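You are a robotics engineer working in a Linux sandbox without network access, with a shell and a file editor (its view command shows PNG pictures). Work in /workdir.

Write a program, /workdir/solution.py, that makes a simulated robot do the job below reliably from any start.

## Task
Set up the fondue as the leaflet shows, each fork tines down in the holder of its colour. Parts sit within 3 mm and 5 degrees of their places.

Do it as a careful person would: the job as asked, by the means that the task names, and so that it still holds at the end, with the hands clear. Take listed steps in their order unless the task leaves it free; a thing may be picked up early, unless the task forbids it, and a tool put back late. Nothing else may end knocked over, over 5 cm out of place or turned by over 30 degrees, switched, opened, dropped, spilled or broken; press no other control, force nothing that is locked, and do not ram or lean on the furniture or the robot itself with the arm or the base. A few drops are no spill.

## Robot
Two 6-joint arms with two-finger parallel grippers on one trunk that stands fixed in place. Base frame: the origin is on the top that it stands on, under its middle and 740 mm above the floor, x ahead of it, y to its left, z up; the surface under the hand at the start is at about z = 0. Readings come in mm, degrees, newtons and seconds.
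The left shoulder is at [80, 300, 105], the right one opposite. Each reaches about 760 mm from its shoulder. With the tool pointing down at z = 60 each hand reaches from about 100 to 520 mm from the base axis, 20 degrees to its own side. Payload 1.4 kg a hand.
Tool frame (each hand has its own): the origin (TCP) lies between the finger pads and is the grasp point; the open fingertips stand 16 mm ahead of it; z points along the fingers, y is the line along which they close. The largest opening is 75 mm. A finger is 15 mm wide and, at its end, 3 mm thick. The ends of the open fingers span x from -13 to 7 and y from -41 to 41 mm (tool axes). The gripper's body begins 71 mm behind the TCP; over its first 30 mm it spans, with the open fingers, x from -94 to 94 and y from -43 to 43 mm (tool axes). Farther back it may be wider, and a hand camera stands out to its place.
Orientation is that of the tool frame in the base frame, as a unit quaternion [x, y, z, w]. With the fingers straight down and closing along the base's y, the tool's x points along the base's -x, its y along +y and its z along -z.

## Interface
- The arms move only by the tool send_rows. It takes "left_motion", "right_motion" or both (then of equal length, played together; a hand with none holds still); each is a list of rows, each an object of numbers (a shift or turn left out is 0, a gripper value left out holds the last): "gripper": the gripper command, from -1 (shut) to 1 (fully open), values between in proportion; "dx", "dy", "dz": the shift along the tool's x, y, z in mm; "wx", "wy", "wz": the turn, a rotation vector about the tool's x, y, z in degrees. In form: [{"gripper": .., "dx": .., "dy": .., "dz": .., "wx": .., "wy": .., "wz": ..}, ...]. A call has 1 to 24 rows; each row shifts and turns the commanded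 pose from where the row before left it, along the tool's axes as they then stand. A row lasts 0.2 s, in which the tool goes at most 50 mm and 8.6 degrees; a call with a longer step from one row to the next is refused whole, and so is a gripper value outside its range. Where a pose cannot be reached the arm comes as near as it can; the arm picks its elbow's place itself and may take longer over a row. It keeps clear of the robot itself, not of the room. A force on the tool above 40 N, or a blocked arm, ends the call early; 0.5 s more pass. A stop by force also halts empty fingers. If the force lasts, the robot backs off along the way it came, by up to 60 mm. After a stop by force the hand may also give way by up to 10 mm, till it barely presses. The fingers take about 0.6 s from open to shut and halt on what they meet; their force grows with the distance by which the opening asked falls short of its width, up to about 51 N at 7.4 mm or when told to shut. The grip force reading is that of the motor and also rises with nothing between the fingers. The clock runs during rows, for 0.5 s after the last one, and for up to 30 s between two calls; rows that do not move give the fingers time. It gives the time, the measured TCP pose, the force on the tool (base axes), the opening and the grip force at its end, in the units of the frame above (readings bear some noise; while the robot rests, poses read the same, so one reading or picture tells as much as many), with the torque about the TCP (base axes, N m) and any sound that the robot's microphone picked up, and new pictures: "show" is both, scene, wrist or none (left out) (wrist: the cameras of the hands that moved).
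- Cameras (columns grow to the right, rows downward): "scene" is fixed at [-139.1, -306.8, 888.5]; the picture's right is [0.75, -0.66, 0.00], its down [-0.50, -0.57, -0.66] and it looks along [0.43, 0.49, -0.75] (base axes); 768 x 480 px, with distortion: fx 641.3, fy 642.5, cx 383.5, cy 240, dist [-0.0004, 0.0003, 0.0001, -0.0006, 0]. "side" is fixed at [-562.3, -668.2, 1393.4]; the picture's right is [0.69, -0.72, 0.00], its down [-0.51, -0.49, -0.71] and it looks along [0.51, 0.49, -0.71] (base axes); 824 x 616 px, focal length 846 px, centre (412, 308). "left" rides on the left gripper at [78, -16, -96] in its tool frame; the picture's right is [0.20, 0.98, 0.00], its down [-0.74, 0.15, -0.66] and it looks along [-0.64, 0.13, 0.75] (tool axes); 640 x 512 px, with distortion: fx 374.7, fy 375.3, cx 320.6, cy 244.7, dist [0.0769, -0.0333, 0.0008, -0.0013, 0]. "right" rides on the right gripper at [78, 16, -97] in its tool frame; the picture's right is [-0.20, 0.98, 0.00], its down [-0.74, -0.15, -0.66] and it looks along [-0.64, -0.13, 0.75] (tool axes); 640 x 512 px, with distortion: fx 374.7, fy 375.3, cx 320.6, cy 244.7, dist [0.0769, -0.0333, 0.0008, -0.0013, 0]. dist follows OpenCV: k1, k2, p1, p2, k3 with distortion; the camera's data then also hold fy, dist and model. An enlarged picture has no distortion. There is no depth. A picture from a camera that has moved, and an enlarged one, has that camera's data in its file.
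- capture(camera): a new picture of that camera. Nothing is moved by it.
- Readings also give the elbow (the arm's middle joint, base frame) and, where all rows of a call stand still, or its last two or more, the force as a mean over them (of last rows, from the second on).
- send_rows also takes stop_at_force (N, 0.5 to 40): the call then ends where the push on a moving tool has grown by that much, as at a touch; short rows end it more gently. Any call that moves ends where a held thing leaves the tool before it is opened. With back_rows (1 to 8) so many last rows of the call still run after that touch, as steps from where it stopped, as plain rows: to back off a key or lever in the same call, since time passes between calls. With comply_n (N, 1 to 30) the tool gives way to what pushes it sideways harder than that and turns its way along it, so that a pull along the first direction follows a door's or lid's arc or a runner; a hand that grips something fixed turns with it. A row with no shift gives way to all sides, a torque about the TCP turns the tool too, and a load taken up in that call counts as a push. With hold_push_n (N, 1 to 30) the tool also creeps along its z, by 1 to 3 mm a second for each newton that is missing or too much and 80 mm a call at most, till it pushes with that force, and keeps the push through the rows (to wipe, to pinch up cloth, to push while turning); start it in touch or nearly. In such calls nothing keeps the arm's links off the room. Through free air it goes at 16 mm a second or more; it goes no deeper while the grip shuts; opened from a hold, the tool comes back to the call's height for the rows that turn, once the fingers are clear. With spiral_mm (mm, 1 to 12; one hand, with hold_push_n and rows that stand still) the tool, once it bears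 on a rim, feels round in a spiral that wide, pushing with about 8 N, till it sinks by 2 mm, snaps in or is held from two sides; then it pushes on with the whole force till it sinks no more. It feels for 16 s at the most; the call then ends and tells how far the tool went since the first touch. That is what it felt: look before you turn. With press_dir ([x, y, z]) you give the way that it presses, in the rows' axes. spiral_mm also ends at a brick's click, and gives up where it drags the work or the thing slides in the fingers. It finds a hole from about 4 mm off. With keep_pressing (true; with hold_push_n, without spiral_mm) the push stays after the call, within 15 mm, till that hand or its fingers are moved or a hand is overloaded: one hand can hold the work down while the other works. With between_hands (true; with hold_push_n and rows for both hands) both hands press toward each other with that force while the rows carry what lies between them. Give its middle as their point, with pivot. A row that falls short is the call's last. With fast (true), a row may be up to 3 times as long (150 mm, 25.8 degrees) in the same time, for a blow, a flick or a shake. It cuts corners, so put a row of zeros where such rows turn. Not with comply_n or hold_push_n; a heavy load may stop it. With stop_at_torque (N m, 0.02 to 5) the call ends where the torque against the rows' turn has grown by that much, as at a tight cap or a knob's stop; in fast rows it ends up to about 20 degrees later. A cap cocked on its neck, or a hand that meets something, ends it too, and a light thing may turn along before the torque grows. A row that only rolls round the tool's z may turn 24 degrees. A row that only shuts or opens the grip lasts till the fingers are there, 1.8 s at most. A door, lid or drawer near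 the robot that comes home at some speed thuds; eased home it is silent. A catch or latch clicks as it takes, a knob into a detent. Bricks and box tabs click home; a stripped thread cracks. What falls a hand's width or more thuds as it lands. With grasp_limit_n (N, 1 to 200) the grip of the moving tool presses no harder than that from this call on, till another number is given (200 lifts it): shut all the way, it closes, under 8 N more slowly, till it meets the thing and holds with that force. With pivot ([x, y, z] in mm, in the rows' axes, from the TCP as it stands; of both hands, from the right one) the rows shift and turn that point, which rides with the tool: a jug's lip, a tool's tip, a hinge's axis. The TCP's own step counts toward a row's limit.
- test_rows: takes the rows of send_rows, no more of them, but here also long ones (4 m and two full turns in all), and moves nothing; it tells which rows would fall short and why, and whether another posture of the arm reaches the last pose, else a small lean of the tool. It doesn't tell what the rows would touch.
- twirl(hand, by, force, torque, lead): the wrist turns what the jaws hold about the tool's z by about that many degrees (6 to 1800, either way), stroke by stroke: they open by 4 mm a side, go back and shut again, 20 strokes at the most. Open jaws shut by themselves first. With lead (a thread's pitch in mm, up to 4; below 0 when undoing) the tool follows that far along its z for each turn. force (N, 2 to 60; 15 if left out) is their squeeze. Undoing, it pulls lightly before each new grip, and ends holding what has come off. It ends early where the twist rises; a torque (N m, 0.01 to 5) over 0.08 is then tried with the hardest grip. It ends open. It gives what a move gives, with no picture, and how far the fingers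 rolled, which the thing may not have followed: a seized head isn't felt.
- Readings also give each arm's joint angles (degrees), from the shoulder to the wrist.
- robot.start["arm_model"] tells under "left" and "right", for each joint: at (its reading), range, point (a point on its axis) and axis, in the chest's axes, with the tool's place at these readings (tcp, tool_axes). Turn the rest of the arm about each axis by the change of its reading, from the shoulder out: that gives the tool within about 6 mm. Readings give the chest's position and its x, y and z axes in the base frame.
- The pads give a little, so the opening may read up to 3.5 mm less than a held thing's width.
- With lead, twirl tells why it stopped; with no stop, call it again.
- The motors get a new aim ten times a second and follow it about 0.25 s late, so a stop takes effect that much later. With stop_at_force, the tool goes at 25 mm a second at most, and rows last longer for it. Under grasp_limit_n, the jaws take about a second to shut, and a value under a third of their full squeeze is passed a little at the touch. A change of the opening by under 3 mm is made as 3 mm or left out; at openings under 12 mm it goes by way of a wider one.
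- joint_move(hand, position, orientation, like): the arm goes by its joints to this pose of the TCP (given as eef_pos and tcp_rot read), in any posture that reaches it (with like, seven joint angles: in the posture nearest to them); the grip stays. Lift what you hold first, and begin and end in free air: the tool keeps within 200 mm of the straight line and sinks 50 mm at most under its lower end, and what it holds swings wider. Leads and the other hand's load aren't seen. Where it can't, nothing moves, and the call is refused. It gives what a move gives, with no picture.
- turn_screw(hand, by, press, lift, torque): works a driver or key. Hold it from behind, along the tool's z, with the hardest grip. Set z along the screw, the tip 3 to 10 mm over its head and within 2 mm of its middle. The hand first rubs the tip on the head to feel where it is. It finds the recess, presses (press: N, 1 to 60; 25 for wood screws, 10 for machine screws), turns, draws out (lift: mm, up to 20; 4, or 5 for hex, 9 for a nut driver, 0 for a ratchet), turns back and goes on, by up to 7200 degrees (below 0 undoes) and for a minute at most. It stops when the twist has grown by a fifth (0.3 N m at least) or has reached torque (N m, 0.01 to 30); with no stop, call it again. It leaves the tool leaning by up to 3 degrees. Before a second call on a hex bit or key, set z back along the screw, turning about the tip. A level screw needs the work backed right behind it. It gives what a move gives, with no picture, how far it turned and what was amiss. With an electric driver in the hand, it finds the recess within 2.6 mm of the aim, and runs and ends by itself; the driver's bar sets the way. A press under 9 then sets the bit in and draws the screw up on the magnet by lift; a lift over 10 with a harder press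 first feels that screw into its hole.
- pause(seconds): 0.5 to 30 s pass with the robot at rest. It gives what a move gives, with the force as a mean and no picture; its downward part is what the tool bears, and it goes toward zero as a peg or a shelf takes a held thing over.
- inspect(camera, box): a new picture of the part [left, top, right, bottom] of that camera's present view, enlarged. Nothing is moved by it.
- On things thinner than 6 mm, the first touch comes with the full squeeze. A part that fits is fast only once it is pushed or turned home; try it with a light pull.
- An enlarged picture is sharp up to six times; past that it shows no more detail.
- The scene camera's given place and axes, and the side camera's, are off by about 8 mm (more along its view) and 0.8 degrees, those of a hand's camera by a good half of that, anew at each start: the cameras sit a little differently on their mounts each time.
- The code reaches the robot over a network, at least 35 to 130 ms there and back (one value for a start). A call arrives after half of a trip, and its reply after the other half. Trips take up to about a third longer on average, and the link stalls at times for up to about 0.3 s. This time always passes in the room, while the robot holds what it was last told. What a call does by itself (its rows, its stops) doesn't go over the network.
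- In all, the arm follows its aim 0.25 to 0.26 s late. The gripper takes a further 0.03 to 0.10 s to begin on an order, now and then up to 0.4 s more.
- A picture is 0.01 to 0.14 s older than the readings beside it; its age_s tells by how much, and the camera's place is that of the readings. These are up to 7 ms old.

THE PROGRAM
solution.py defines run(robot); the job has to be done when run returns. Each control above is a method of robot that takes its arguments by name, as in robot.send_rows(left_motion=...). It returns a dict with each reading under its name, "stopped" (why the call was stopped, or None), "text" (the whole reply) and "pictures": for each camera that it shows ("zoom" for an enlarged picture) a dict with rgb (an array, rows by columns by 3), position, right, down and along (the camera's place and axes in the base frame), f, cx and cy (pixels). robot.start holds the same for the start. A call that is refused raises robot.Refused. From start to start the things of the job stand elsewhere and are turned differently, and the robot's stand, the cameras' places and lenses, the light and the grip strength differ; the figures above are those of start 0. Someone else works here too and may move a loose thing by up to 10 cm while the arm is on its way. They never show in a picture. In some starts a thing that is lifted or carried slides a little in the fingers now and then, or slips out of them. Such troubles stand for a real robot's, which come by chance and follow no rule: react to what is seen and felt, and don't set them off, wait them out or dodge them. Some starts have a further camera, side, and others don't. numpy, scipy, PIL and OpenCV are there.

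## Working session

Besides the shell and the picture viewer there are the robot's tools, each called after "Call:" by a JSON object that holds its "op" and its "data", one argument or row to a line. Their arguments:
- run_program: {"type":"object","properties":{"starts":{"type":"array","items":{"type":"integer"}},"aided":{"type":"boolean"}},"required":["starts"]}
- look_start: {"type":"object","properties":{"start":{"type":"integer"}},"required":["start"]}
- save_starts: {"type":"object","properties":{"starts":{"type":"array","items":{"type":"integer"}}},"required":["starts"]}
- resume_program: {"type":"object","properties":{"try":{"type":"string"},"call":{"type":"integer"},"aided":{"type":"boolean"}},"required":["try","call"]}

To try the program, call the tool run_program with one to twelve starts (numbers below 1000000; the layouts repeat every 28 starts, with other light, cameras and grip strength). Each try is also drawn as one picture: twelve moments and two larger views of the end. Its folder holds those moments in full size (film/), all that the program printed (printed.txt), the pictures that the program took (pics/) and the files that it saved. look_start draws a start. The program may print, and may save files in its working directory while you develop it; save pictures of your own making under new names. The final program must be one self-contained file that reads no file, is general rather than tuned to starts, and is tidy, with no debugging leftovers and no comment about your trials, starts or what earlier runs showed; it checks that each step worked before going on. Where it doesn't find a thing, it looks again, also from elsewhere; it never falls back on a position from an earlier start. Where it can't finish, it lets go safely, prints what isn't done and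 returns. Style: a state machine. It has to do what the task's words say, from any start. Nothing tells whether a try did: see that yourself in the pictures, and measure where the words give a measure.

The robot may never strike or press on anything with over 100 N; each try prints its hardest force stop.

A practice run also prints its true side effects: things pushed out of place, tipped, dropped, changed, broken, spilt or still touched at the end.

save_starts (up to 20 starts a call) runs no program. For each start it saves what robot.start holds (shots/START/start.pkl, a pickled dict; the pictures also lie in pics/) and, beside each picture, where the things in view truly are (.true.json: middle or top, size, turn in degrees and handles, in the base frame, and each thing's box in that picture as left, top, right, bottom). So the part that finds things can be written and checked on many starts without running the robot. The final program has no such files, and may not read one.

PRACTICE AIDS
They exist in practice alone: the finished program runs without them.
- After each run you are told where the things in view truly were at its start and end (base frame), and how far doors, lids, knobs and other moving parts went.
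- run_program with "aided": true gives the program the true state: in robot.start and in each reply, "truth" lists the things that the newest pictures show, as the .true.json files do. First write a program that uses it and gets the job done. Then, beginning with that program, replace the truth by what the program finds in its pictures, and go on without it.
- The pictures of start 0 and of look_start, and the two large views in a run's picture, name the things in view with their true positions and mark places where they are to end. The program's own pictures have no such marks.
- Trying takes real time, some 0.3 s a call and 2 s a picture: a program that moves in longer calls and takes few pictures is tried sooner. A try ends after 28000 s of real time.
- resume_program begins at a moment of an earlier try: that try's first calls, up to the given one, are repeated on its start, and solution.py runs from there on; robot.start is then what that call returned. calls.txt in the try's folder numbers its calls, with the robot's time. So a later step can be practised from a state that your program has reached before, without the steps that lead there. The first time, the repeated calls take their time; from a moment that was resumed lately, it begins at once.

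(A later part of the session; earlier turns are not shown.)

View /workdir/view/a.png

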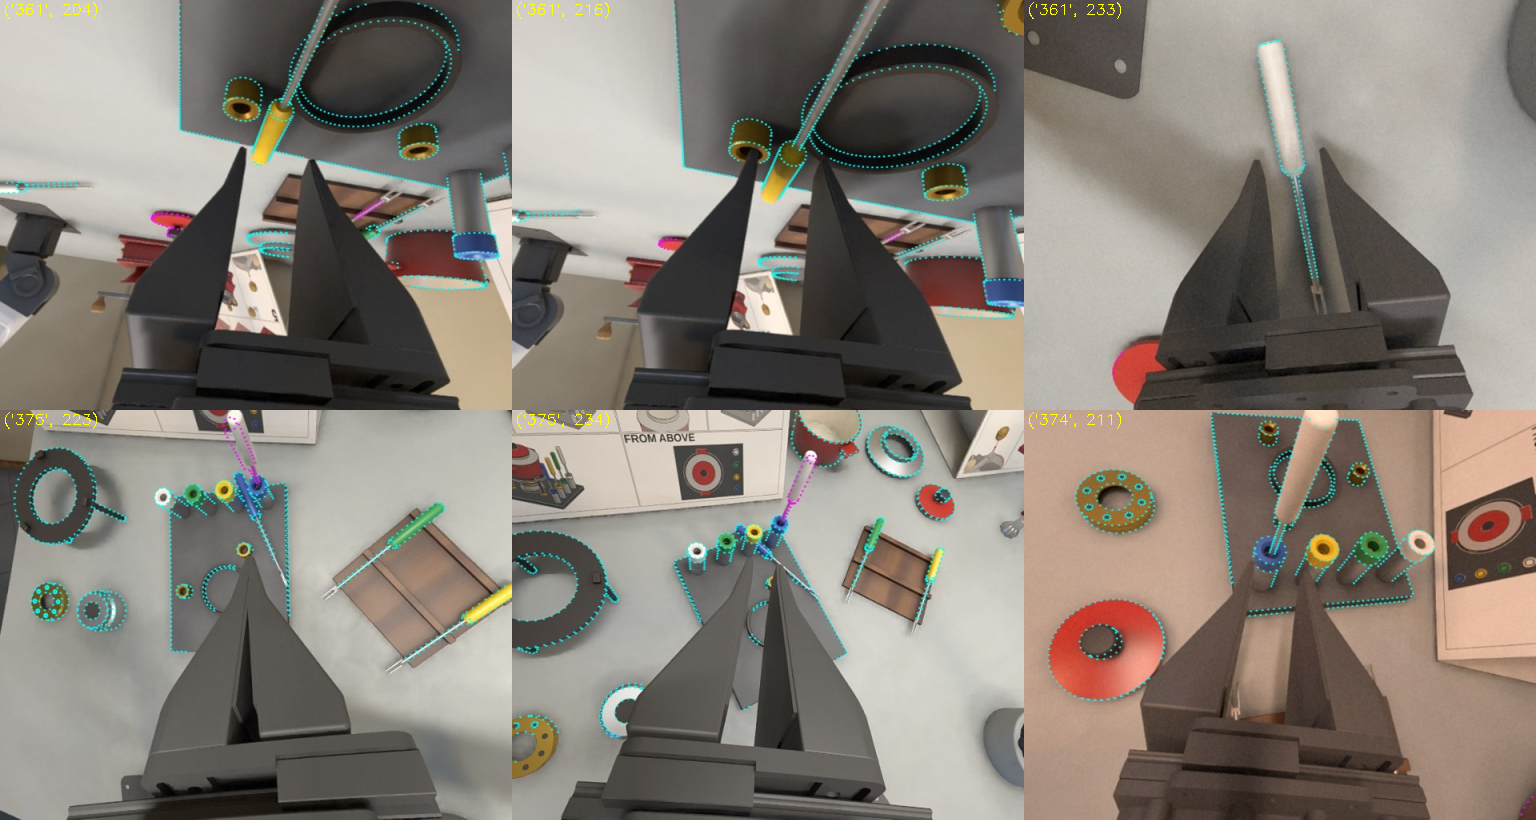

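```bash
cd /workdir/dev; wc -l src/*.py; cat src/a_geom.py src/e_find.py src/g_things.py
```

```text
   237 src/a_geom.py
   120 src/b_shapes.py
    85 src/c_belief.py
   211 src/d_see.py
    85 src/e_find.py
   251 src/f_arm.py
   107 src/g_things.py
   227 src/h_room.py
   238 src/i_watch.py
   155 src/j_plan.py
   346 src/k_job.py
  2062 total
"""Sets up the fondue as the leaflet shows: burner, flame ring, stand, pot, splash guard and lid, then the four forks.

The hands' cameras find each thing by its colours and fit its shape to its edges. One Kalman filter joins these fits
and so also learns where the hands and their cameras truly are. A planner picks arms, grips and clear routes; what one
arm can't finish is passed to the other, by way of the table or, for a fork, in the air. The state machine at the end
(Job) looks at the result of each step before it goes on.
"""
import collections
import contextlib
import functools
import itertools

import cv2
import numpy as np
from scipy import ndimage
from scipy.sparse.csgraph import dijkstra
from scipy.spatial import ConvexHull, KDTree
from scipy.spatial.transform import Rotation

RAD = np.pi / 180
UP = np.array([0.0, 0.0, 1.0])


# ---------------------------------------------------------------- poses (4x4 matrices or stacks of them; mm, degrees)

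def pose(R=np.eye(3), p=(0, 0, 0)):
    T = np.zeros((*np.broadcast_shapes(np.shape(R)[:-2], np.shape(p)[:-1]), 4, 4))
    T[..., :3, :3], T[..., :3, 3], T[..., 3, 3] = R, p, 1
    return T


def at(x, y, z):
    return pose(p=np.stack(np.broadcast_arrays(x, y, z), -1))


def up(height):
    return at(0, 0, height)


def about(axis, angle):
    angle, i, j = np.asarray(angle) * RAD, (axis + 1) % 3, (axis + 2) % 3
    T = np.zeros((*angle.shape, 4, 4))
    T[..., axis, axis] = T[..., 3, 3] = 1
    T[..., i, i] = T[..., j, j] = np.cos(angle)
    T[..., j, i], T[..., i, j] = np.sin(angle), -np.sin(angle)
    return T


def rx(angle):
    return about(0, angle)


def ry(angle):
    return about(1, angle)


def rz(angle):
    return about(2, angle)


def turn(vector):
    return cv2.Rodrigues(np.asarray(vector, float) * RAD)[0]


def turn_of(R):
    return Rotation.from_matrix(R).as_rotvec() / RAD


def inv(T):
    R = np.swapaxes(T[..., :3, :3], -1, -2)
    return pose(R, -(R @ T[..., :3, 3:])[..., 0])


def tidy(T):
    u, _, v = np.linalg.svd(T[:3, :3])
    return pose(u @ v, T[:3, 3])


def carry(T, points):
    return np.asarray(points) @ np.swapaxes(T[..., :3, :3], -1, -2) + (T[..., None, :3, 3] if T.ndim > 2 else T[:3, 3])


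def change(A, B):
    """Shift and turn (about A's origin, in the outer axes) that take pose A to pose B."""
    return np.r_[B[:3, 3] - A[:3, 3], turn_of(B[:3, :3] @ A[:3, :3].T)]


def changed(T, step):
    return pose(turn(step[3:]) @ T[:3, :3], T[:3, 3] + step[:3])


def apart(A, B, reach):
    """How far points within reach of the origin may move from pose A to pose B."""
    step = change(A, B)
    return norm(step[:3]) + reach * norm(step[3:]) * RAD


def lever(arm):
    """Takes a small shift and turn about one point to the same about a point that lies arm further."""
    M = np.eye(6)
    M[:3, 3:] = np.cross(np.eye(3), arm).T * RAD
    return M


def both(R):
    """Turns the axes of a shift and turn."""
    return np.kron(np.eye(2), R[:3, :3])


def norm(v):
    return np.linalg.norm(v, axis=-1)


def unit(v):
    return v / np.maximum(norm(v), 1e-9)[..., None]


def angle_between(a, b):
    return np.arccos(np.clip((unit(a) * unit(b)).sum(-1), -1, 1)) / RAD


def bearing(v):
    return np.arctan2(v[..., 1], v[..., 0]) / RAD


def wrap(angle, period=360):
    return (angle + period / 2) % period - period / 2


def polar(radius, angle, z=0.0):
    return np.stack(np.broadcast_arrays(radius * np.cos(angle * RAD), radius * np.sin(angle * RAD), z), -1)


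def grid(*axes):
    """All combinations of the axes' values, as one array for each axis."""
    return [values.ravel() for values in np.meshgrid(*axes, indexing="ij")]


# ---------------------------------------------------------------- shapes

def box(low, high, T=np.eye(4)):
    return carry(T, list(itertools.product(*zip(low, high))))


class Shape:
    """A thing's solids (upright tubes and convex hulls), the edges that a camera sees on it, and its colours."""

    def __init__(self, tubes=(), hulls=(), rings=(), walls=(), lines=(), marks=(), blur=0.0):
        self.blur = blur                                        # mm by which gloss may shift an edge
        self.tubes = np.array(tubes, float).reshape(-1, 6)      # x, y, inner r, outer r, low z, high z
        self.hulls = [np.array(h, float) for h in hulls]
        self.planes = [np.unique(ConvexHull(h).equations.round(5), axis=0) for h in self.hulls]
        self.rings = list(rings)                                # x, y, r, z
        self.walls = list(walls)                                # x, y, low r, low z, high r, high z
        self.lines = [np.array(ends, float) for ends in lines]
        self.marks = [(colour, np.array(points, float).reshape(-1, 3)) for colour, points in marks]
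        bounds = self.hulls + [box((x - r, y - r, a), (x + r, y + r, b)) for x, y, _, r, a, b in self.tubes]
        self.low, self.high = np.vstack(bounds).min(0), np.vstack(bounds).max(0)
        self.middle, self.radius = (self.low + self.high) / 2, norm(self.high - self.low) / 2

    def edges(self, eye, spacing):
        """Points on the edges as seen from eye, in the shape's own frame, their tangents, and the stretch of edge that each is on."""
        points, tangents, stretches, lines = [], [], [], list(self.lines)
        for x, y, r, z in self.rings:
            angles = np.linspace(0, 360, max(8, int(2 * np.pi * r / spacing)), endpoint=False)
            points.append(polar(r, angles, z) + (x, y, 0))
            tangents.append(polar(1, angles + 90))
            stretches.append(10 * len(points) + angles // 90)
        for x, y, r0, z0, r1, z1 in self.walls:
            away, level_r = eye[:2] - (x, y), r0 + (r1 - r0) * (eye[2] - z0) / (z1 - z0)
            if norm(away) > 1.1 * abs(level_r):
                for sign in (1, -1):
                    angle = bearing(away) + sign * np.arccos(level_r / norm(away)) / RAD
                    lines.append((polar(r0, angle, z0) + (x, y, 0), polar(r1, angle, z1) + (x, y, 0)))
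        for a, b in lines:
            count = max(2, int(norm(b - a) / spacing))
            points.append(a + np.outer((np.arange(count) + 0.5) / count, b - a))
            tangents.append(np.tile(unit(b - a), (count, 1)))
            stretches.append(10 * len(points) + norm(points[-1] - a) // 75)
        return np.vstack(points), np.vstack(tangents), np.hstack(stretches)

    def skin(self, spacing, growth=0.0):
        """Points all over the solids, so far apart at the origin and by growth more for each mm from it."""
        dense = list(self.hulls)
        for x, y, inner, outer, low, high in self.tubes:
            r, z, angle = grid([outer, inner], np.r_[low, high, low:high:spacing / 2], np.arange(0, 360, 4.0))
            dense.append(polar(r, angle, z) + (x, y, 0))
        a, b = grid(np.linspace(0, 1, 17), np.linspace(0, 1, 17))
        shares = np.c_[a, b, 1 - a - b][a + b <= 1]
        shares = shares[np.argsort(shares.min(1), kind="stable")]
        dense += [(shares @ h[ConvexHull(h).simplices]).swapaxes(0, 1).reshape(-1, 3) for h in self.hulls]
        dense, kept = np.vstack(dense), []
        while len(dense):
            kept.append(dense[0])
            dense = dense[norm(dense - dense[0]) > spacing + growth * norm(dense[0])]
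        return np.array(kept)

    def surface(self):
        return self.skin(min(9, self.radius / 7) if self.radius < 100 else 16)

    def hides(self, points, eye, grow):
        """Which points the solids, grown by so much, hide from eye."""
        ray = eye - points
        ray[np.abs(ray) < 1e-6] = 1e-6
        hidden = np.zeros(len(points), bool)
        if len(self.tubes):
            x, y, inner, outer, low, high = self.tubes.T[:, :, None]
            px, py = points[:, 0] - x, points[:, 1] - y
            a = ray[:, 0] ** 2 + ray[:, 1] ** 2
            b, c = px * ray[:, 0] + py * ray[:, 1], px ** 2 + py ** 2
            root = np.sqrt(np.maximum(b * b - a * (c - (outer + grow) ** 2), 0))
            ends = (low - grow - points[:, 2]) / ray[:, 2], (high + grow - points[:, 2]) / ray[:, 2]
            t0 = np.maximum(np.maximum((-b - root) / a, np.minimum(*ends)), 0)
            t1 = np.minimum(np.minimum((-b + root) / a, np.maximum(*ends)), 1)
            widest = np.maximum(a * t0 * t0 + 2 * b * t0, a * t1 * t1 + 2 * b * t1) + c
            hidden |= ((t1 > t0) & (widest > np.maximum(inner - grow, 0) ** 2)).any(0)
        for planes in self.planes:
            slope = ray @ planes[:, :3].T
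            t = (grow - points @ planes[:, :3].T - planes[:, 3]) / np.where(slope == 0, 1e-9, slope)
            hidden |= np.where(slope < 0, t, 0).max(1).clip(0) < np.where(slope >= 0, t, 1).min(1).clip(None, 1)
        return hidden

    def distance(self, points, within=45):
        """Distance of each point from the solids (below zero inside), up to within."""
        result = np.full(points.shape[:-1], float(within))
        near = ((points > self.low - within) & (points < self.high + within)).all(-1)
        points, nearest = points[near], result[near]
        for x, y, inner, outer, low, high in self.tubes:
            r = np.hypot(points[:, 0] - x, points[:, 1] - y)
            across = np.maximum(r - outer, inner - r) if inner else r - outer
            along = np.maximum(points[:, 2] - high, low - points[:, 2])
            nearest = np.minimum(nearest, np.hypot(across.clip(0), along.clip(0)) + np.maximum(across, along).clip(None, 0))
        for planes in self.planes:
            nearest = np.minimum(nearest, (planes[:, :3] @ points.T + planes[:, 3:]).max(0))
        result[near] = nearest
        return result
# ---------------------------------------------------------------- finding a thing anywhere on the table

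# Each colour's ranges of brightness, of red over green and of green over blue, as logarithms against the table's own.
TINTS = {"dark": ((-9, -0.35), (-0.2, 0.22), (-0.2, 0.22)), "plain": ((-9, 9), (-0.2, 0.22), (-0.25, 0.25)),
         "white": ((0.08, 9), (-0.15, 0.15), (-0.15, 0.15)), "cream": ((-0.6, 9), (0, 0.22), (0.02, 0.32)),
         "red": ((-9, 9), (0.25, 9), (-0.15, 0.4)), "brass": ((-9, 9), (0, 0.5), (0.35, 9)),
         "yellow": ((-0.45, 9), (-0.15, 0.35), (0.4, 9)), "green": ((-9, 9), (-9, -0.25), (0.15, 9)),
         "blue": ((-9, 9), (-9, 0), (-9, -0.28)), "table": ((-0.42, 0.22), (-0.1, 0.1), (-0.13, 0.13))}
TABLE_STEP, TABLE_SIZE = 20.0, (34, 62)
TABLE = np.column_stack(grid(*map(np.arange, TABLE_SIZE), [0])) * TABLE_STEP + (40, -440, 0)
CELL = 3.0


def has_colour(values, table, colour):
    if colour == "painted":
        return np.any([has_colour(values, table, each) for each in COLOURS], 0)
    if colour.startswith("not "):
        return ~has_colour(values, table, colour[4:])
    ratios = (values / table) ** 2
    tint = np.log(np.stack([ratios.mean(-1), ratios[..., 0] / ratios[..., 1], ratios[..., 1] / ratios[..., 2]], -1))
    low, high = np.transpose(TINTS[colour])
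    return ((tint > low) & (tint < high)).all(-1)


def looks_right(view, table, fit):
    """Whether a fit has edges enough to speak for itself, or else each visible group of marks has its colour; the first has to show."""
    if fit.count > (80 if view.dazzled else 200) and fit.share > 0.85:
        return True
    groups = [has_colour(view.colours(carry(fit.placed.world, points), fit.others), table, colour)
              for colour, points in fit.thing.shape.marks]
    return len(groups[0]) >= 3 and all(group.mean() >= 0.5 for group in groups if len(group) >= 3)


def likely_poses(view, table, thing, lying, others, count=3):
    """The shifts and turns of a lying pose with which a thing best matches a view's colours and the run of its edges."""
    eye = view.world[:3, 3]
    spots = TABLE[view.sees(TABLE) & (norm(TABLE - eye) < 1.9 * view.f[0])]
    if len(spots) < 4:
        return []
    turns = rz(thing.table_turns) @ lying
    above = carry(inv(lying), 1000 * UP)
    edges, tangents, _ = thing.shape.edges(above, thing.shape.radius / 7)
    shown = ~thing.shape.hides(edges, above, -0.25) & (np.abs(tangents @ unit(above)) < 0.2)
    edges, tangents = carry(turns, edges[shown]), tangents[shown] @ turns[:, :3, :3].swapaxes(1, 2)
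    margin = int(norm(edges[0, :, :2]).max() / CELL) + 6
    xs, ys = (np.arange(low - margin * CELL, high + (margin + 1) * CELL, CELL) for low, high in zip(spots.min(0), spots.max(0)[:2]))
    level = int(np.clip(np.log2(CELL * view.f[0] / np.median(norm(spots - eye))), 0, 2))

    @functools.cache
    def layer(z):
        """The picture laid flat at a height, and where it shows that height."""
        points = np.stack(np.broadcast_arrays(xs[:, None], ys, z), -1)
        few = points[1::3, 1::3]
        seen = view.sees(few.reshape(-1, 3), others).reshape(few.shape[:2]).astype(np.float32)
        return view.sample(view.project(points)[0], level), cv2.resize(seen, (len(ys), len(xs)))

    colours = np.zeros((len(turns), len(xs) - 2 * margin, len(ys) - 2 * margin), np.float32)
    for colour, points in thing.shape.marks:
        points = carry(turns, points)
        values, seen = layer(round(points[0, :, 2].mean()))
        match = cv2.dilate(has_colour(values, table, colour).astype(np.float32), np.ones((3, 3))) * seen + 0.45 * (1 - seen)
        match /= points.shape[1] * len(thing.shape.marks)
        for total, cells in zip(colours, np.rint(points[..., :2] / CELL).astype(int) + margin):
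            for i, j in cells:
                total += match[i:i + total.shape[0], j:j + total.shape[1]]
    kept = np.flatnonzero(colours > 0.55)
    kept = kept[np.argsort(-colours.flat[kept])[:50000]]
    k, i, j = np.unravel_index(kept, colours.shape)
    score = colours.flat[kept]

    heights = 4 * np.rint(edges[0, :, 2] / 4)
    cells = np.rint(edges[..., :2] / CELL).astype(int) + margin
    for z in np.unique(heights) if len(kept) else ():
        values, seen = layer(z)
        slope = cv2.Sobel(values, -1, 0, 1) + 1j * cv2.Sobel(values, -1, 1, 0)
        grain = seen * (slope ** 2).sum(2) / ((np.abs(slope) ** 2).sum(2) + 60 ** 2)
        for n in np.flatnonzero(heights == z):
            across = (tangents[:, n, 1] + 1j * tangents[:, n, 0]) ** 2
            score += (grain[i + cells[k, n, 0], j + cells[k, n, 1]] * across[k]).real / len(heights)

    poses, found = at(xs[i + margin], ys[j + margin], 0) @ turns[k], []
    while len(score) and score.max() > 0.98 and len(found) < count:
        found.append(poses[score.argmax()])
        score[(norm(poses[:, :2, 3] - found[-1][:2, 3]) < 15) & (angle_between(poses[:, :3, 0], found[-1][:3, 0]) < 90)] = 0
    return found
# ---------------------------------------------------------------- the things, their seats and the ways to hold them

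# A grip is the tool's pose in the thing's frame. The fingers come and go along out, and overlap the thing by depth.
Grip = collections.namedtuple("Grip", "pose out depth width opening cost kind")
ROUND = 15          # the steps in which turns about a thing's own axis are tried
TURNS = np.arange(0, 360, ROUND)


def pinch(floor, tilt, contact=0):
    """The tool over a pinch along y: its fingertips reach down to floor and are centred so far above that."""
    return at(-contact * np.tan((21 - tilt) * RAD), 0, floor + 6 * abs(np.sin(tilt * RAD))) @ ry(180 - tilt) @ at(-1, 0, -16)


def upright_grips(shape, width, opening, floor, contact=0, offset=0, lean=0):
    """Grips from above, across the thing's middle or else on its wall, which lies offset from that and may lean."""
    return [Grip(rz(yaw) @ at(0, side * offset, floor) @ rx(-side * lean) @ pinch(0, tilt, contact), UP,
                 shape.high[2] - floor, width, opening, 0.06 * abs(tilt - 12) * (2 if offset else 1), "top")
            for tilt in range(-10, 51, 10) for side in ((1, -1) if offset else (1,)) for yaw in TURNS]


def fork_grips():
    """Grips across the foot of a lying fork's handle (whose y points up), and along the handle from its end."""
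    across = [Grip(up(104) @ rz(spin) @ rx(-90) @ rz(flip) @ pinch(-4.5, tilt), np.array([0, 1, 0]), 11, 12, 28,
                   0.04 * (abs(tilt) + abs(spin)), "offer" if flip * (tilt - 10) < 0 else "across")
              for flip in (90, -90) for tilt in (-15, 0, 15, 30) for spin in (-20, -10, 0, 10, 20)]
    along = [Grip(rz(yaw) @ pinch(122, tilt), UP, 35, 12, 34, 0.3 * (tilt - 12), "take") for tilt in (12, 16, 20, 26) for yaw in TURNS]
    return across + along


class Thing(Frame):
    """A part of the set. It looks the same again after a turn by period about its own axis."""

    at_rest = on_table = resting = np.eye(4)            # its poses where it is found, on the bare table and in its seat
    sure = 0.6                                          # mm; the doubt that is borne about it against its support
    near = 4.0                                          # mm; how near to its place it has to stand before the fingers open
    allowed = 0.8                                       # the share of the tolerances that it may use up when just seated
    FOUND = np.array([30, 30, 0.3, 0.2, 0.2, 20])       # the doubt about a pose that comes from a search
    FALLEN = np.array([30, 30, 12, 8, 8, 20])

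    def __init__(self, name, shape, period, weight=0.0, grips=(), support=None, offset=None, depth=0.0):
        """Its seat lies at offset on its support, and it sinks into that by depth."""
        super().__init__(shape=shape)
        self.name, self.period, self.weight, self.grips = name, period, weight, grips
        self.support, self.offset, self.depth = support, offset, depth
        self.known, self.missing, self.fallen, self.placed = False, True, False, False
        self.origin, self.ferried = None, 0         # where it was last picked up, and how often it was set down on the way
        self.table_turns = np.arange(0, period, 4) if period > ROUND else np.zeros(1)

    @property
    def place(self):
        """Where it belongs on the slate."""
        return self.support.place + self.offset if self.support else np.zeros(3)

    def stands_out(self, view, fit):
        """Whether a fit can be told from a mere likeness; all but slender things have edges enough for that."""
        return True

    def correct(self, step):
        if self.period == ROUND:
            axis = self.T[:3, 2]
            step = np.r_[step[:3], step[3:] - axis * (axis @ step[3:])]
        super().correct(step)


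class Fork(Thing):
    at_rest = up(17) @ rx(87) @ up(-120)
    on_table = up(6) @ rx(88) @ up(-120)
    resting = at(0, 2, 0) @ rx(-1.5)        # it leans least if its tines stand at the side to which it leans
    sure, allowed = 1.1, 0.94
    SPINE, BERTH = np.outer(np.arange(55, 160, 11), UP), 10     # the axis above a holder, and the mm that hands keep from it
    FOUND = np.array([30, 30, 4, 1.5, 1.5, 20])
    PATCHES = [np.linspace((x, 0, low), (x, 0, high), 6)        # the handle, then what lies beside, before and behind it
               for x, low, high in ((0, 103, 151), (-10, 103, 151), (10, 103, 151), (-5, 55, 85), (5, 55, 85), (0, 165, 185))]

    def __init__(self, colour, slate):
        super().__init__(colour + " fork", fork_shape(colour), ROUND, 0.2, fork_grips(), slate, None, HOLDER_TOP - HOLDER_FLOOR)
        self.table_turns = np.arange(0, 360, 4)

    def stands_out(self, view, fit):
        """Seen well from above, a handle differs from all round it, as a leaflet's margin or a drawn fork does not."""
        T, eye = fit.placed.world, view.world[:3, 3]
        facing = T @ rz(bearing(carry(inv(T), eye)) - 90)
        handle, *around = (view.colours(carry(facing, patch), fit.others) for patch in self.PATCHES)
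        return (len(handle) >= 3 and unit(eye - carry(T, self.shape.middle))[2] > 0.45
                and all(norm(np.log(np.median(patch, 0) / np.median(handle, 0))) > 0.13 for patch in around if len(patch) >= 3))

    def correct(self, step):
        super().correct(step)
        if self.parent is None:
            self.face(UP)

    def face(self, direction):
        """Turns the frame about the fork's axis till its y is nearest to a direction in the parent's axes."""
        self.T = self.T @ rz(bearing(direction @ self.T[:3, :3]) - 90)


def fondue_set():
    """The slate, the stack in the leaflet's order, and the forks."""
    slate = Thing("slate", SLATE, 360)
    burner = Thing("burner", BURNER, ROUND, 1.5, upright_grips(BURNER, 56, 75, 9), slate, (SEAT, 0, SLATE_TOP), 6)
    ring = Thing("flame ring", FLAME_RING, 45, 0.5, upright_grips(FLAME_RING, 56, 75, 2.5), burner, (0, 0, 22.9), 8)
    stand = Thing("stand", STAND, 120, 2.8, upright_grips(STAND, 26, 46, 52, 10, 49), slate, (SEAT, 0, SLATE_TOP), 12)
    pot = Thing("pot", POT, 180, 4, upright_grips(POT, 5, 26, 36, 19, 49.9, 6.4), stand, (0, 0, 64), 7)
    guard = Thing("splash guard", GUARD, ROUND, 1.3, upright_grips(GUARD, 68, 75, 17), pot, (0, 0, 49), 7)
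    lid = Thing("lid", LID, ROUND, 0.7, upright_grips(LID, 22, 44, 14), guard, (0, 0, 18.7), 6)
    pot.near, pot.allowed, lid.near = 1.1, 0.6, 1.5         # these two have play in their seats
    return slate, [burner, ring, stand, pot, guard, lid], [Fork(colour, slate) for colour in COLOURS]
```

```bash
cd /workdir/dev; cat src/k_job.py
```

```text
# ---------------------------------------------------------------- taking hold of things and putting them down

class Hands(Planner):
    TOUCH = 24                                          # N; more than the joints' friction shows
    CLOSING = np.array([1.5, 1.5, 1.5, 2, 2, 2])        # how far a thing moves as fingers shut or open on it
    TUMBLE = np.array([9, 9, 6, 6, 6, 6])               # how far it may end from below where it fell onto its seat
    SLIDING = np.array([1.2, 0.1, 1.2, 0.3, 2, 0.7])    # how far it may creep in them, in the tool's axes

    def doubt_grip(self, arm, sigmas):
        reach = lever(arm.held.T[:3, 3] - (0, 0, 10))
        self.belief.loosen(arm.held.slots, reach @ np.diag(sigmas ** 2.0) @ reach.T)

    @staticmethod
    def gripping(arm):
        return max(arm.grip.width - 7, 0.8) < arm.gap < arm.grip.width + 4

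    def mislay(self, thing):
        """Notes that a thing may have fallen anywhere."""
        self.belief.hand_over(thing, None)
        thing.placed, thing.missing, thing.fallen = False, True, True

    def lose(self, arm):
        """Notes that what an arm held has fallen, perhaps onto its seat."""
        thing, arm.held = arm.held, None
        arm.bear(None)
        if thing.offset and norm(thing.world[:2, 3] - self.seat(thing)[:2, 3]) < 35:
            self.belief.hand_over(thing, self.slate)
            thing.T = at(*thing.T[:2, 3], thing.place[2]) @ rz(bearing(thing.T[:3, 0]))
            self.belief.loosen(thing.slots, self.TUMBLE)
        else:
            self.mislay(thing)
            thing.T = at(*carry(thing.world, thing.shape.middle)[:2], 0) @ thing.on_table

    def check_held(self, arm, sliding=1.0, witness=None):
        """Looks how a thing sits in the hand."""
        thing = arm.held
        for sigmas in (sliding * self.SLIDING, 4 * self.CLOSING):
            if not self.gripping(arm):
                raise Setback(f"the {thing.name} has slipped from the hand")
            self.doubt_grip(arm, sigmas)
            seen = {witness and self.look(witness, thing)[thing], self.look(arm)[thing]}
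            if False not in seen:
                return
        if True not in seen:
            raise Setback(f"the {thing.name} is not in the hand as it should be")

    def grasp(self, arm, thing, grip):
        """Brings the open fingers round a thing and shuts them; gives False if it turns out to lie elsewhere."""
        def aim(distance):
            return thing.world @ withdrawn(grip, distance)

        arm.rest(3, grip.opening)
        planned, seen = aim(0), []
        self.go(arm, arm.angles(aim(grip.depth + HOVER)))
        for distance, within in ((grip.depth + 5, 1.5), (3, 1.2), (0, 0.9)):
            seen.append(self.look(arm)[thing])
            if distance and (False in seen or True not in seen):
                thing.missing = thing.parent is None
                raise Setback(f"the {thing.name} is not where it was")
            if apart(planned, aim(0), 30) > 15:
                return False
            arm.settle(aim(distance), np.array([0, 0, 12]), within, stop_at_force=self.TOUCH)
        arm.rest(4, 0)
        arm.grip = grip
        if not self.gripping(arm):
            arm.rest(3, grip.opening)
            self.belief.loosen(thing.slots, 3 * self.CLOSING)
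            raise Setback(f"the fingers missed the {thing.name}")
        arm.held = thing
        self.belief.hand_over(thing, arm.tool)
        self.doubt_grip(arm, self.CLOSING)
        return True

    def withdraw(self, arm, thing, grip, gap):
        """Opens the fingers to a gap and draws them off a thing."""
        arm.rest(4, gap)
        arm.held = None
        arm.rebase()
        arm.draw_off(thing.world[:3, :3] @ grip.out * (grip.depth + HOVER))

    def line_up(self, arm, goal, depth, sure):
        """Glides a held thing down to just over its seat, which keeps the joints' friction steady; gives the arm that watches."""
        thing, watchers = arm.held, [self.other(arm)] * (sure < np.inf)
        witness = self.study(thing, watchers, sure)
        for within in (1.3, 1.6, 1.9, 2.2, 2.6):
            for height in (15, 11, 7):
                arm.bring(up(depth + height) @ goal())
            self.check_held(arm, 0.25, witness)
            witness = self.study(thing, watchers, 1.6 * sure) or witness
            error = arm.bring(up(depth + 3) @ goal())
            if norm(error[:2]) < within + 2 * (not watchers) and norm(error[3:]) < within:
                break
            arm.slide(up(depth + HOVER) @ goal() @ inv(thing.T))
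        else:
            raise Setback(f"the {thing.name} can't be lined up")
        return witness

    def lower(self, arm, goal, depth, resting):
        """Lowers a held thing into its seat in short steps, as long as it follows; near the end it takes its resting pose."""
        thing, height, step = arm.held, depth + 3, 5
        while height > 0:
            height, step = max(height - step, 0), 9 if 18 < height < depth - 10 else 5
            error = arm.bring(up(height) @ goal() @ (resting if height < 20 else np.eye(4)), 0.4, stop_at_force=self.TOUCH)
            entered = height - error[2] < depth - 8
            if -error[2] > (13 if entered else 7) or norm(error[:2]) > 6:
                raise Setback(f"the {thing.name} does not go down")
        if error[2] > -3 or entered:
            arm.settle(goal() @ resting @ inv(thing.T), thing.T[:3, 3], 0.9, 3, stop_at_force=self.TOUCH)

    def release(self, arm, goal, parent):
        """Gives a thing's weight over to what it stands on and opens the fingers."""
        thing = arm.held
        grip, resting = self.present_grip(arm), up(np.clip(goal[2, 3] - thing.world[2, 3], -2, 0) - 1) @ arm.tool.world
        self.belief.hand_over(thing, parent)
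        self.belief.loosen(thing.slots, self.CLOSING)
        arm.bear(None)
        arm.slide(resting, pace=4)
        self.withdraw(arm, thing, grip, min(grip.width + 12, FULL_GAP))

    def put(self, arm, goal, depth=0, parent=None):
        """Brings what an arm holds into the pose that goal() gives, and leaves it there; gives the arm that watched."""
        thing, planned, allowance = arm.held, goal() @ inv(arm.held.T), np.zeros(3)
        resting, sure, near = (thing.resting, thing.sure, thing.near) if parent else (np.eye(4), np.inf, np.inf)

        def aim():
            if parent and parent.missing or apart(planned, goal() @ inv(thing.T), 30) > 22:
                raise Setback(f"the {thing.name} or its seat is not where it was")
            return at(*allowance) @ goal()

        self.go(arm, arm.angles(up(depth + HOVER) @ planned))
        self.check_held(arm)
        for attempt in itertools.count():
            witness = self.line_up(arm, aim, depth, sure)
            self.lower(arm, aim, depth, resting)
            self.check_held(arm, 0.5, witness)
            miss = change(thing.world @ up(depth), goal() @ resting @ up(depth))
            if miss[2] < -max(3.5, depth / 6) or parent and norm(miss[:2]) > 4:
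                raise Setback(f"the {thing.name} is not in its seat")
            if norm(miss[:2]) < near + 0.25 * attempt:
                self.release(arm, goal(), parent)
                return witness
            allowance[:2] += 0.5 * miss[:2]
            arm.slide(up(depth + HOVER) @ aim() @ inv(thing.T))

    def put_away(self, arm, passing_on):
        """Sets what an arm holds down on a free spot, or else where it came from; tells whether there was such a spot."""
        thing = arm.held
        if thing in self.forks:
            thing.face(-UP)
        spot = self.best_spot(arm, thing, self.present_grip(arm), passing_on)
        self.park(self.other(arm))
        self.put(arm, lambda: thing.origin if spot is None else spot, thing.depth * (spot is None))
        if self.look(arm)[thing] and thing in self.stack and spot is not None:
            self.belief.level(thing, None, 0)
        return spot is not None

    def misfit(self, thing):
        """How far a thing is from sitting in its place, as a share of what is allowed."""
        off = norm(np.array([self.seat(thing)[:3, 3], carry(self.slate.world, thing.place)]) - thing.world[:3, 3]).max()
        lean = angle_between(thing.world[:3, 2], self.slate.world[:3, 2])
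        spin = abs(wrap(bearing((inv(self.slate.world) @ thing.world)[:3, 0]), thing.period)) if thing.period > ROUND else 0
        return max(off / 3, lean / 5, spin / 5)

    def sight(self, thing, haste):
        """Makes sure of a thing's pose on the slate."""
        self.study(thing, self.arms, haste * thing.sure)
        if self.vagueness(thing) > 3:
            self.mislay(thing)
            raise Setback(f"the {thing.name} is not to be seen in its place")

    def verify(self, thing, allowed):
        """Checks how a thing sits; the more setbacks it has had, the more is allowed."""
        if self.misfit(thing) > allowed - 0.25:
            self.study(thing, self.arms, thing.sure)
        thing.placed = self.misfit(thing) < allowed + 0.1 * min(self.setbacks[thing], 3)
        if not thing.placed:
            raise Setback(f"the {thing.name} does not sit right")


# ---------------------------------------------------------------- the job, as a state machine

class Job(Hands):
    """Each state is a method that gives the next one."""

    MOST_SETBACKS = 10                          # with any one thing
    BERTH = 7                                   # mm that hands keep from the finished stack
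    SHOVE = np.array([1, 1, 0, 0, 0, 1])        # how far the pot may be pushed as it is covered

    def __init__(self, robot):
        super().__init__(robot)
        self.troubles = Setback, Stopped, robot.Refused, np.linalg.LinAlgError
        self.setbacks = collections.Counter()
        self.pot, *self.covers = self.stack[3:]
        self.due = self.thing = self.arm = self.spin = None
        self.awake = self.regrip = False

    def run(self):
        state = self.wake
        while state:
            try:
                state = state()
            except self.troubles as trouble:
                print(f"Setback in {state.__name__}: {trouble}")
                self.setbacks[self.thing] += 1
                state = self.recover if self.setbacks[self.thing] < self.MOST_SETBACKS else self.give_up

    def wake(self):
        for arm in self.arms:
            arm.swing([arm.aimed() - (0, 30, 0, 0, 0, 0)], 0.8)
        for arm in self.arms:
            self.park(arm)
            for turn_aside in (-25, 25, 0):
                if self.sight_fingers(arm):
                    break
                self.go(arm, arm.aimed() + (0, 0, 0, 0, turn_aside, 0))
        self.awake = True
        return self.survey

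    def survey(self):
        self.look_for(self.things)
        return self.choose

    def choose(self):
        forks = sorted(self.forks, key=lambda fork: (not isinstance(fork.parent, Tool), self.setbacks[fork] // 3))
        self.due = due = next((thing for thing in (*self.stack, *forks) if not thing.placed), None)
        if due is None:
            return self.review
        for part in self.stack:
            part.berth = self.BERTH * (due in forks)
        in_the_way = [thing for thing in self.stack[self.stack.index(due):] if thing.parent is self.slate] if due in self.stack else []
        self.arm = arm = next((arm for arm in self.arms if arm.held), None)
        self.thing = thing = arm.held if arm else [due, *in_the_way][-1]
        if not self.look_for([self.slate, thing]):
            raise Setback(f"the {thing.name if thing.missing else 'slate'} can't be found")
        if thing.offset is None:
            self.slate.missing = True
            raise Setback("the holders' colours are not clear")
        if arm is None:
            return self.check if thing.parent is self.slate and self.vagueness(thing) > 3 else self.pick
        self.spin = self.best_seating(arm, 2 * self.setbacks[thing]) if thing is due and not self.regrip else None
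        if self.spin is not None:
            return self.place
        if arm.grip.kind == "offer" and self.best_taking(self.other(arm), thing)[0] < np.inf:
            return self.hand_over
        return self.set_down

    def pick(self):
        thing = self.thing
        thing.origin, thing.placed, self.regrip, seated = thing.world, False, False, thing.parent is self.slate
        arm, grip = self.best_pick(thing, thing is self.due, 3 * self.setbacks[thing])
        self.park(self.other(arm))
        if self.grasp(arm, thing, grip):
            arm.bear(thing)
            arm.draw_off(UP * (HOVER + 15 + thing.depth * seated))
            self.check_held(arm)
        return self.choose

    def hand_over(self):
        giver, taker, fork = self.arm, self.other(self.arm), self.thing
        q, grip = self.best_meeting(giver, self.best_taking(taker, fork)[1])
        self.regrip = False
        self.park(taker)
        self.go(giver, q)
        self.check_held(giver)
        if self.grasp(taker, fork, grip):
            giver.bear(None)
            taker.bear(fork)
            self.withdraw(giver, fork, giver.grip, giver.grip.opening)
            self.check_held(taker, 1, giver)
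            self.park(giver)
        return self.choose

    def set_down(self):
        self.thing.ferried += 1
        if not self.put_away(self.arm, True):
            raise Setback(f"no free spot for the {self.thing.name}")
        return self.choose

    def place(self):
        arm, thing = self.arm, self.thing
        self.park(self.other(arm))
        witness = self.put(arm, lambda: self.target(thing) @ self.spin, thing.depth, self.slate)
        if thing in self.covers:
            self.belief.loosen(self.pot.slots, self.SHOVE)
        if witness:
            self.look(witness, thing)
        self.look(arm)
        return self.check

    def check(self):
        self.sight(self.thing, 1.3)
        if self.thing in self.covers:
            self.sight(self.pot, 1.6)
            self.verify(self.pot, self.pot.allowed + 0.15)
        self.verify(self.thing, self.thing.allowed)
        return self.choose

    def review(self):
        outer = [*self.stack[2:], *self.forks]
        for thing in outer:
            self.belief.loosen(thing.slots, self.CLOSING)
        for self.thing in reversed(outer):
            self.sight(self.thing, 2)
        for self.thing in outer:
            self.verify(self.thing, min(self.thing.allowed + 0.25, 1))
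        return self.finish

    def recover(self):
        if not self.awake:
            return self.wake
        for arm in self.arms:
            arm.rest(2)
            if arm.held and arm.gap < max(arm.grip.width - 10, 0.8):
                self.lose(arm)
            if arm.held:
                self.belief.hand_over(arm.held, arm.tool)
                arm.bear(arm.held)
                self.regrip = arm.grip.kind != "take" and self.setbacks[arm.held] % 4 == 3
            if self.room_to_move(arm, arm.aimed()[None])[0][0] < 10:
                rise = arm.held.depth + HOVER if arm.held else 40
                arm.swing([self.raised(arm, arm.aimed(), arm.tool.T[2, 3] + rise * share) for share in (0.3, 0.6, 1)], 0.3)
        return self.choose

    def finish(self):
        for arm in self.arms:
            self.park(arm)
        print("The fondue is set up.")

    def give_up(self):
        print("Not done:", ", ".join(thing.name for thing in (*self.stack, *self.forks) if not thing.placed))
        for arm in self.arms:
            with contextlib.suppress(*self.troubles):
                if arm.held:
                    self.put_away(arm, False)
            with contextlib.suppress(*self.troubles):
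                if arm.held:
                    arm.slide(up(-carry(arm.held.world, arm.held.shape.surface)[:, 2].min()) @ arm.tool.world, stop_at_force=8)
            with contextlib.suppress(*self.troubles):
                if arm.held:
                    self.belief.hand_over(arm.held, None)
                    self.withdraw(arm, arm.held, arm.grip, arm.grip.opening)
                self.park(arm)


def run(robot):
    Job(robot).run()
```

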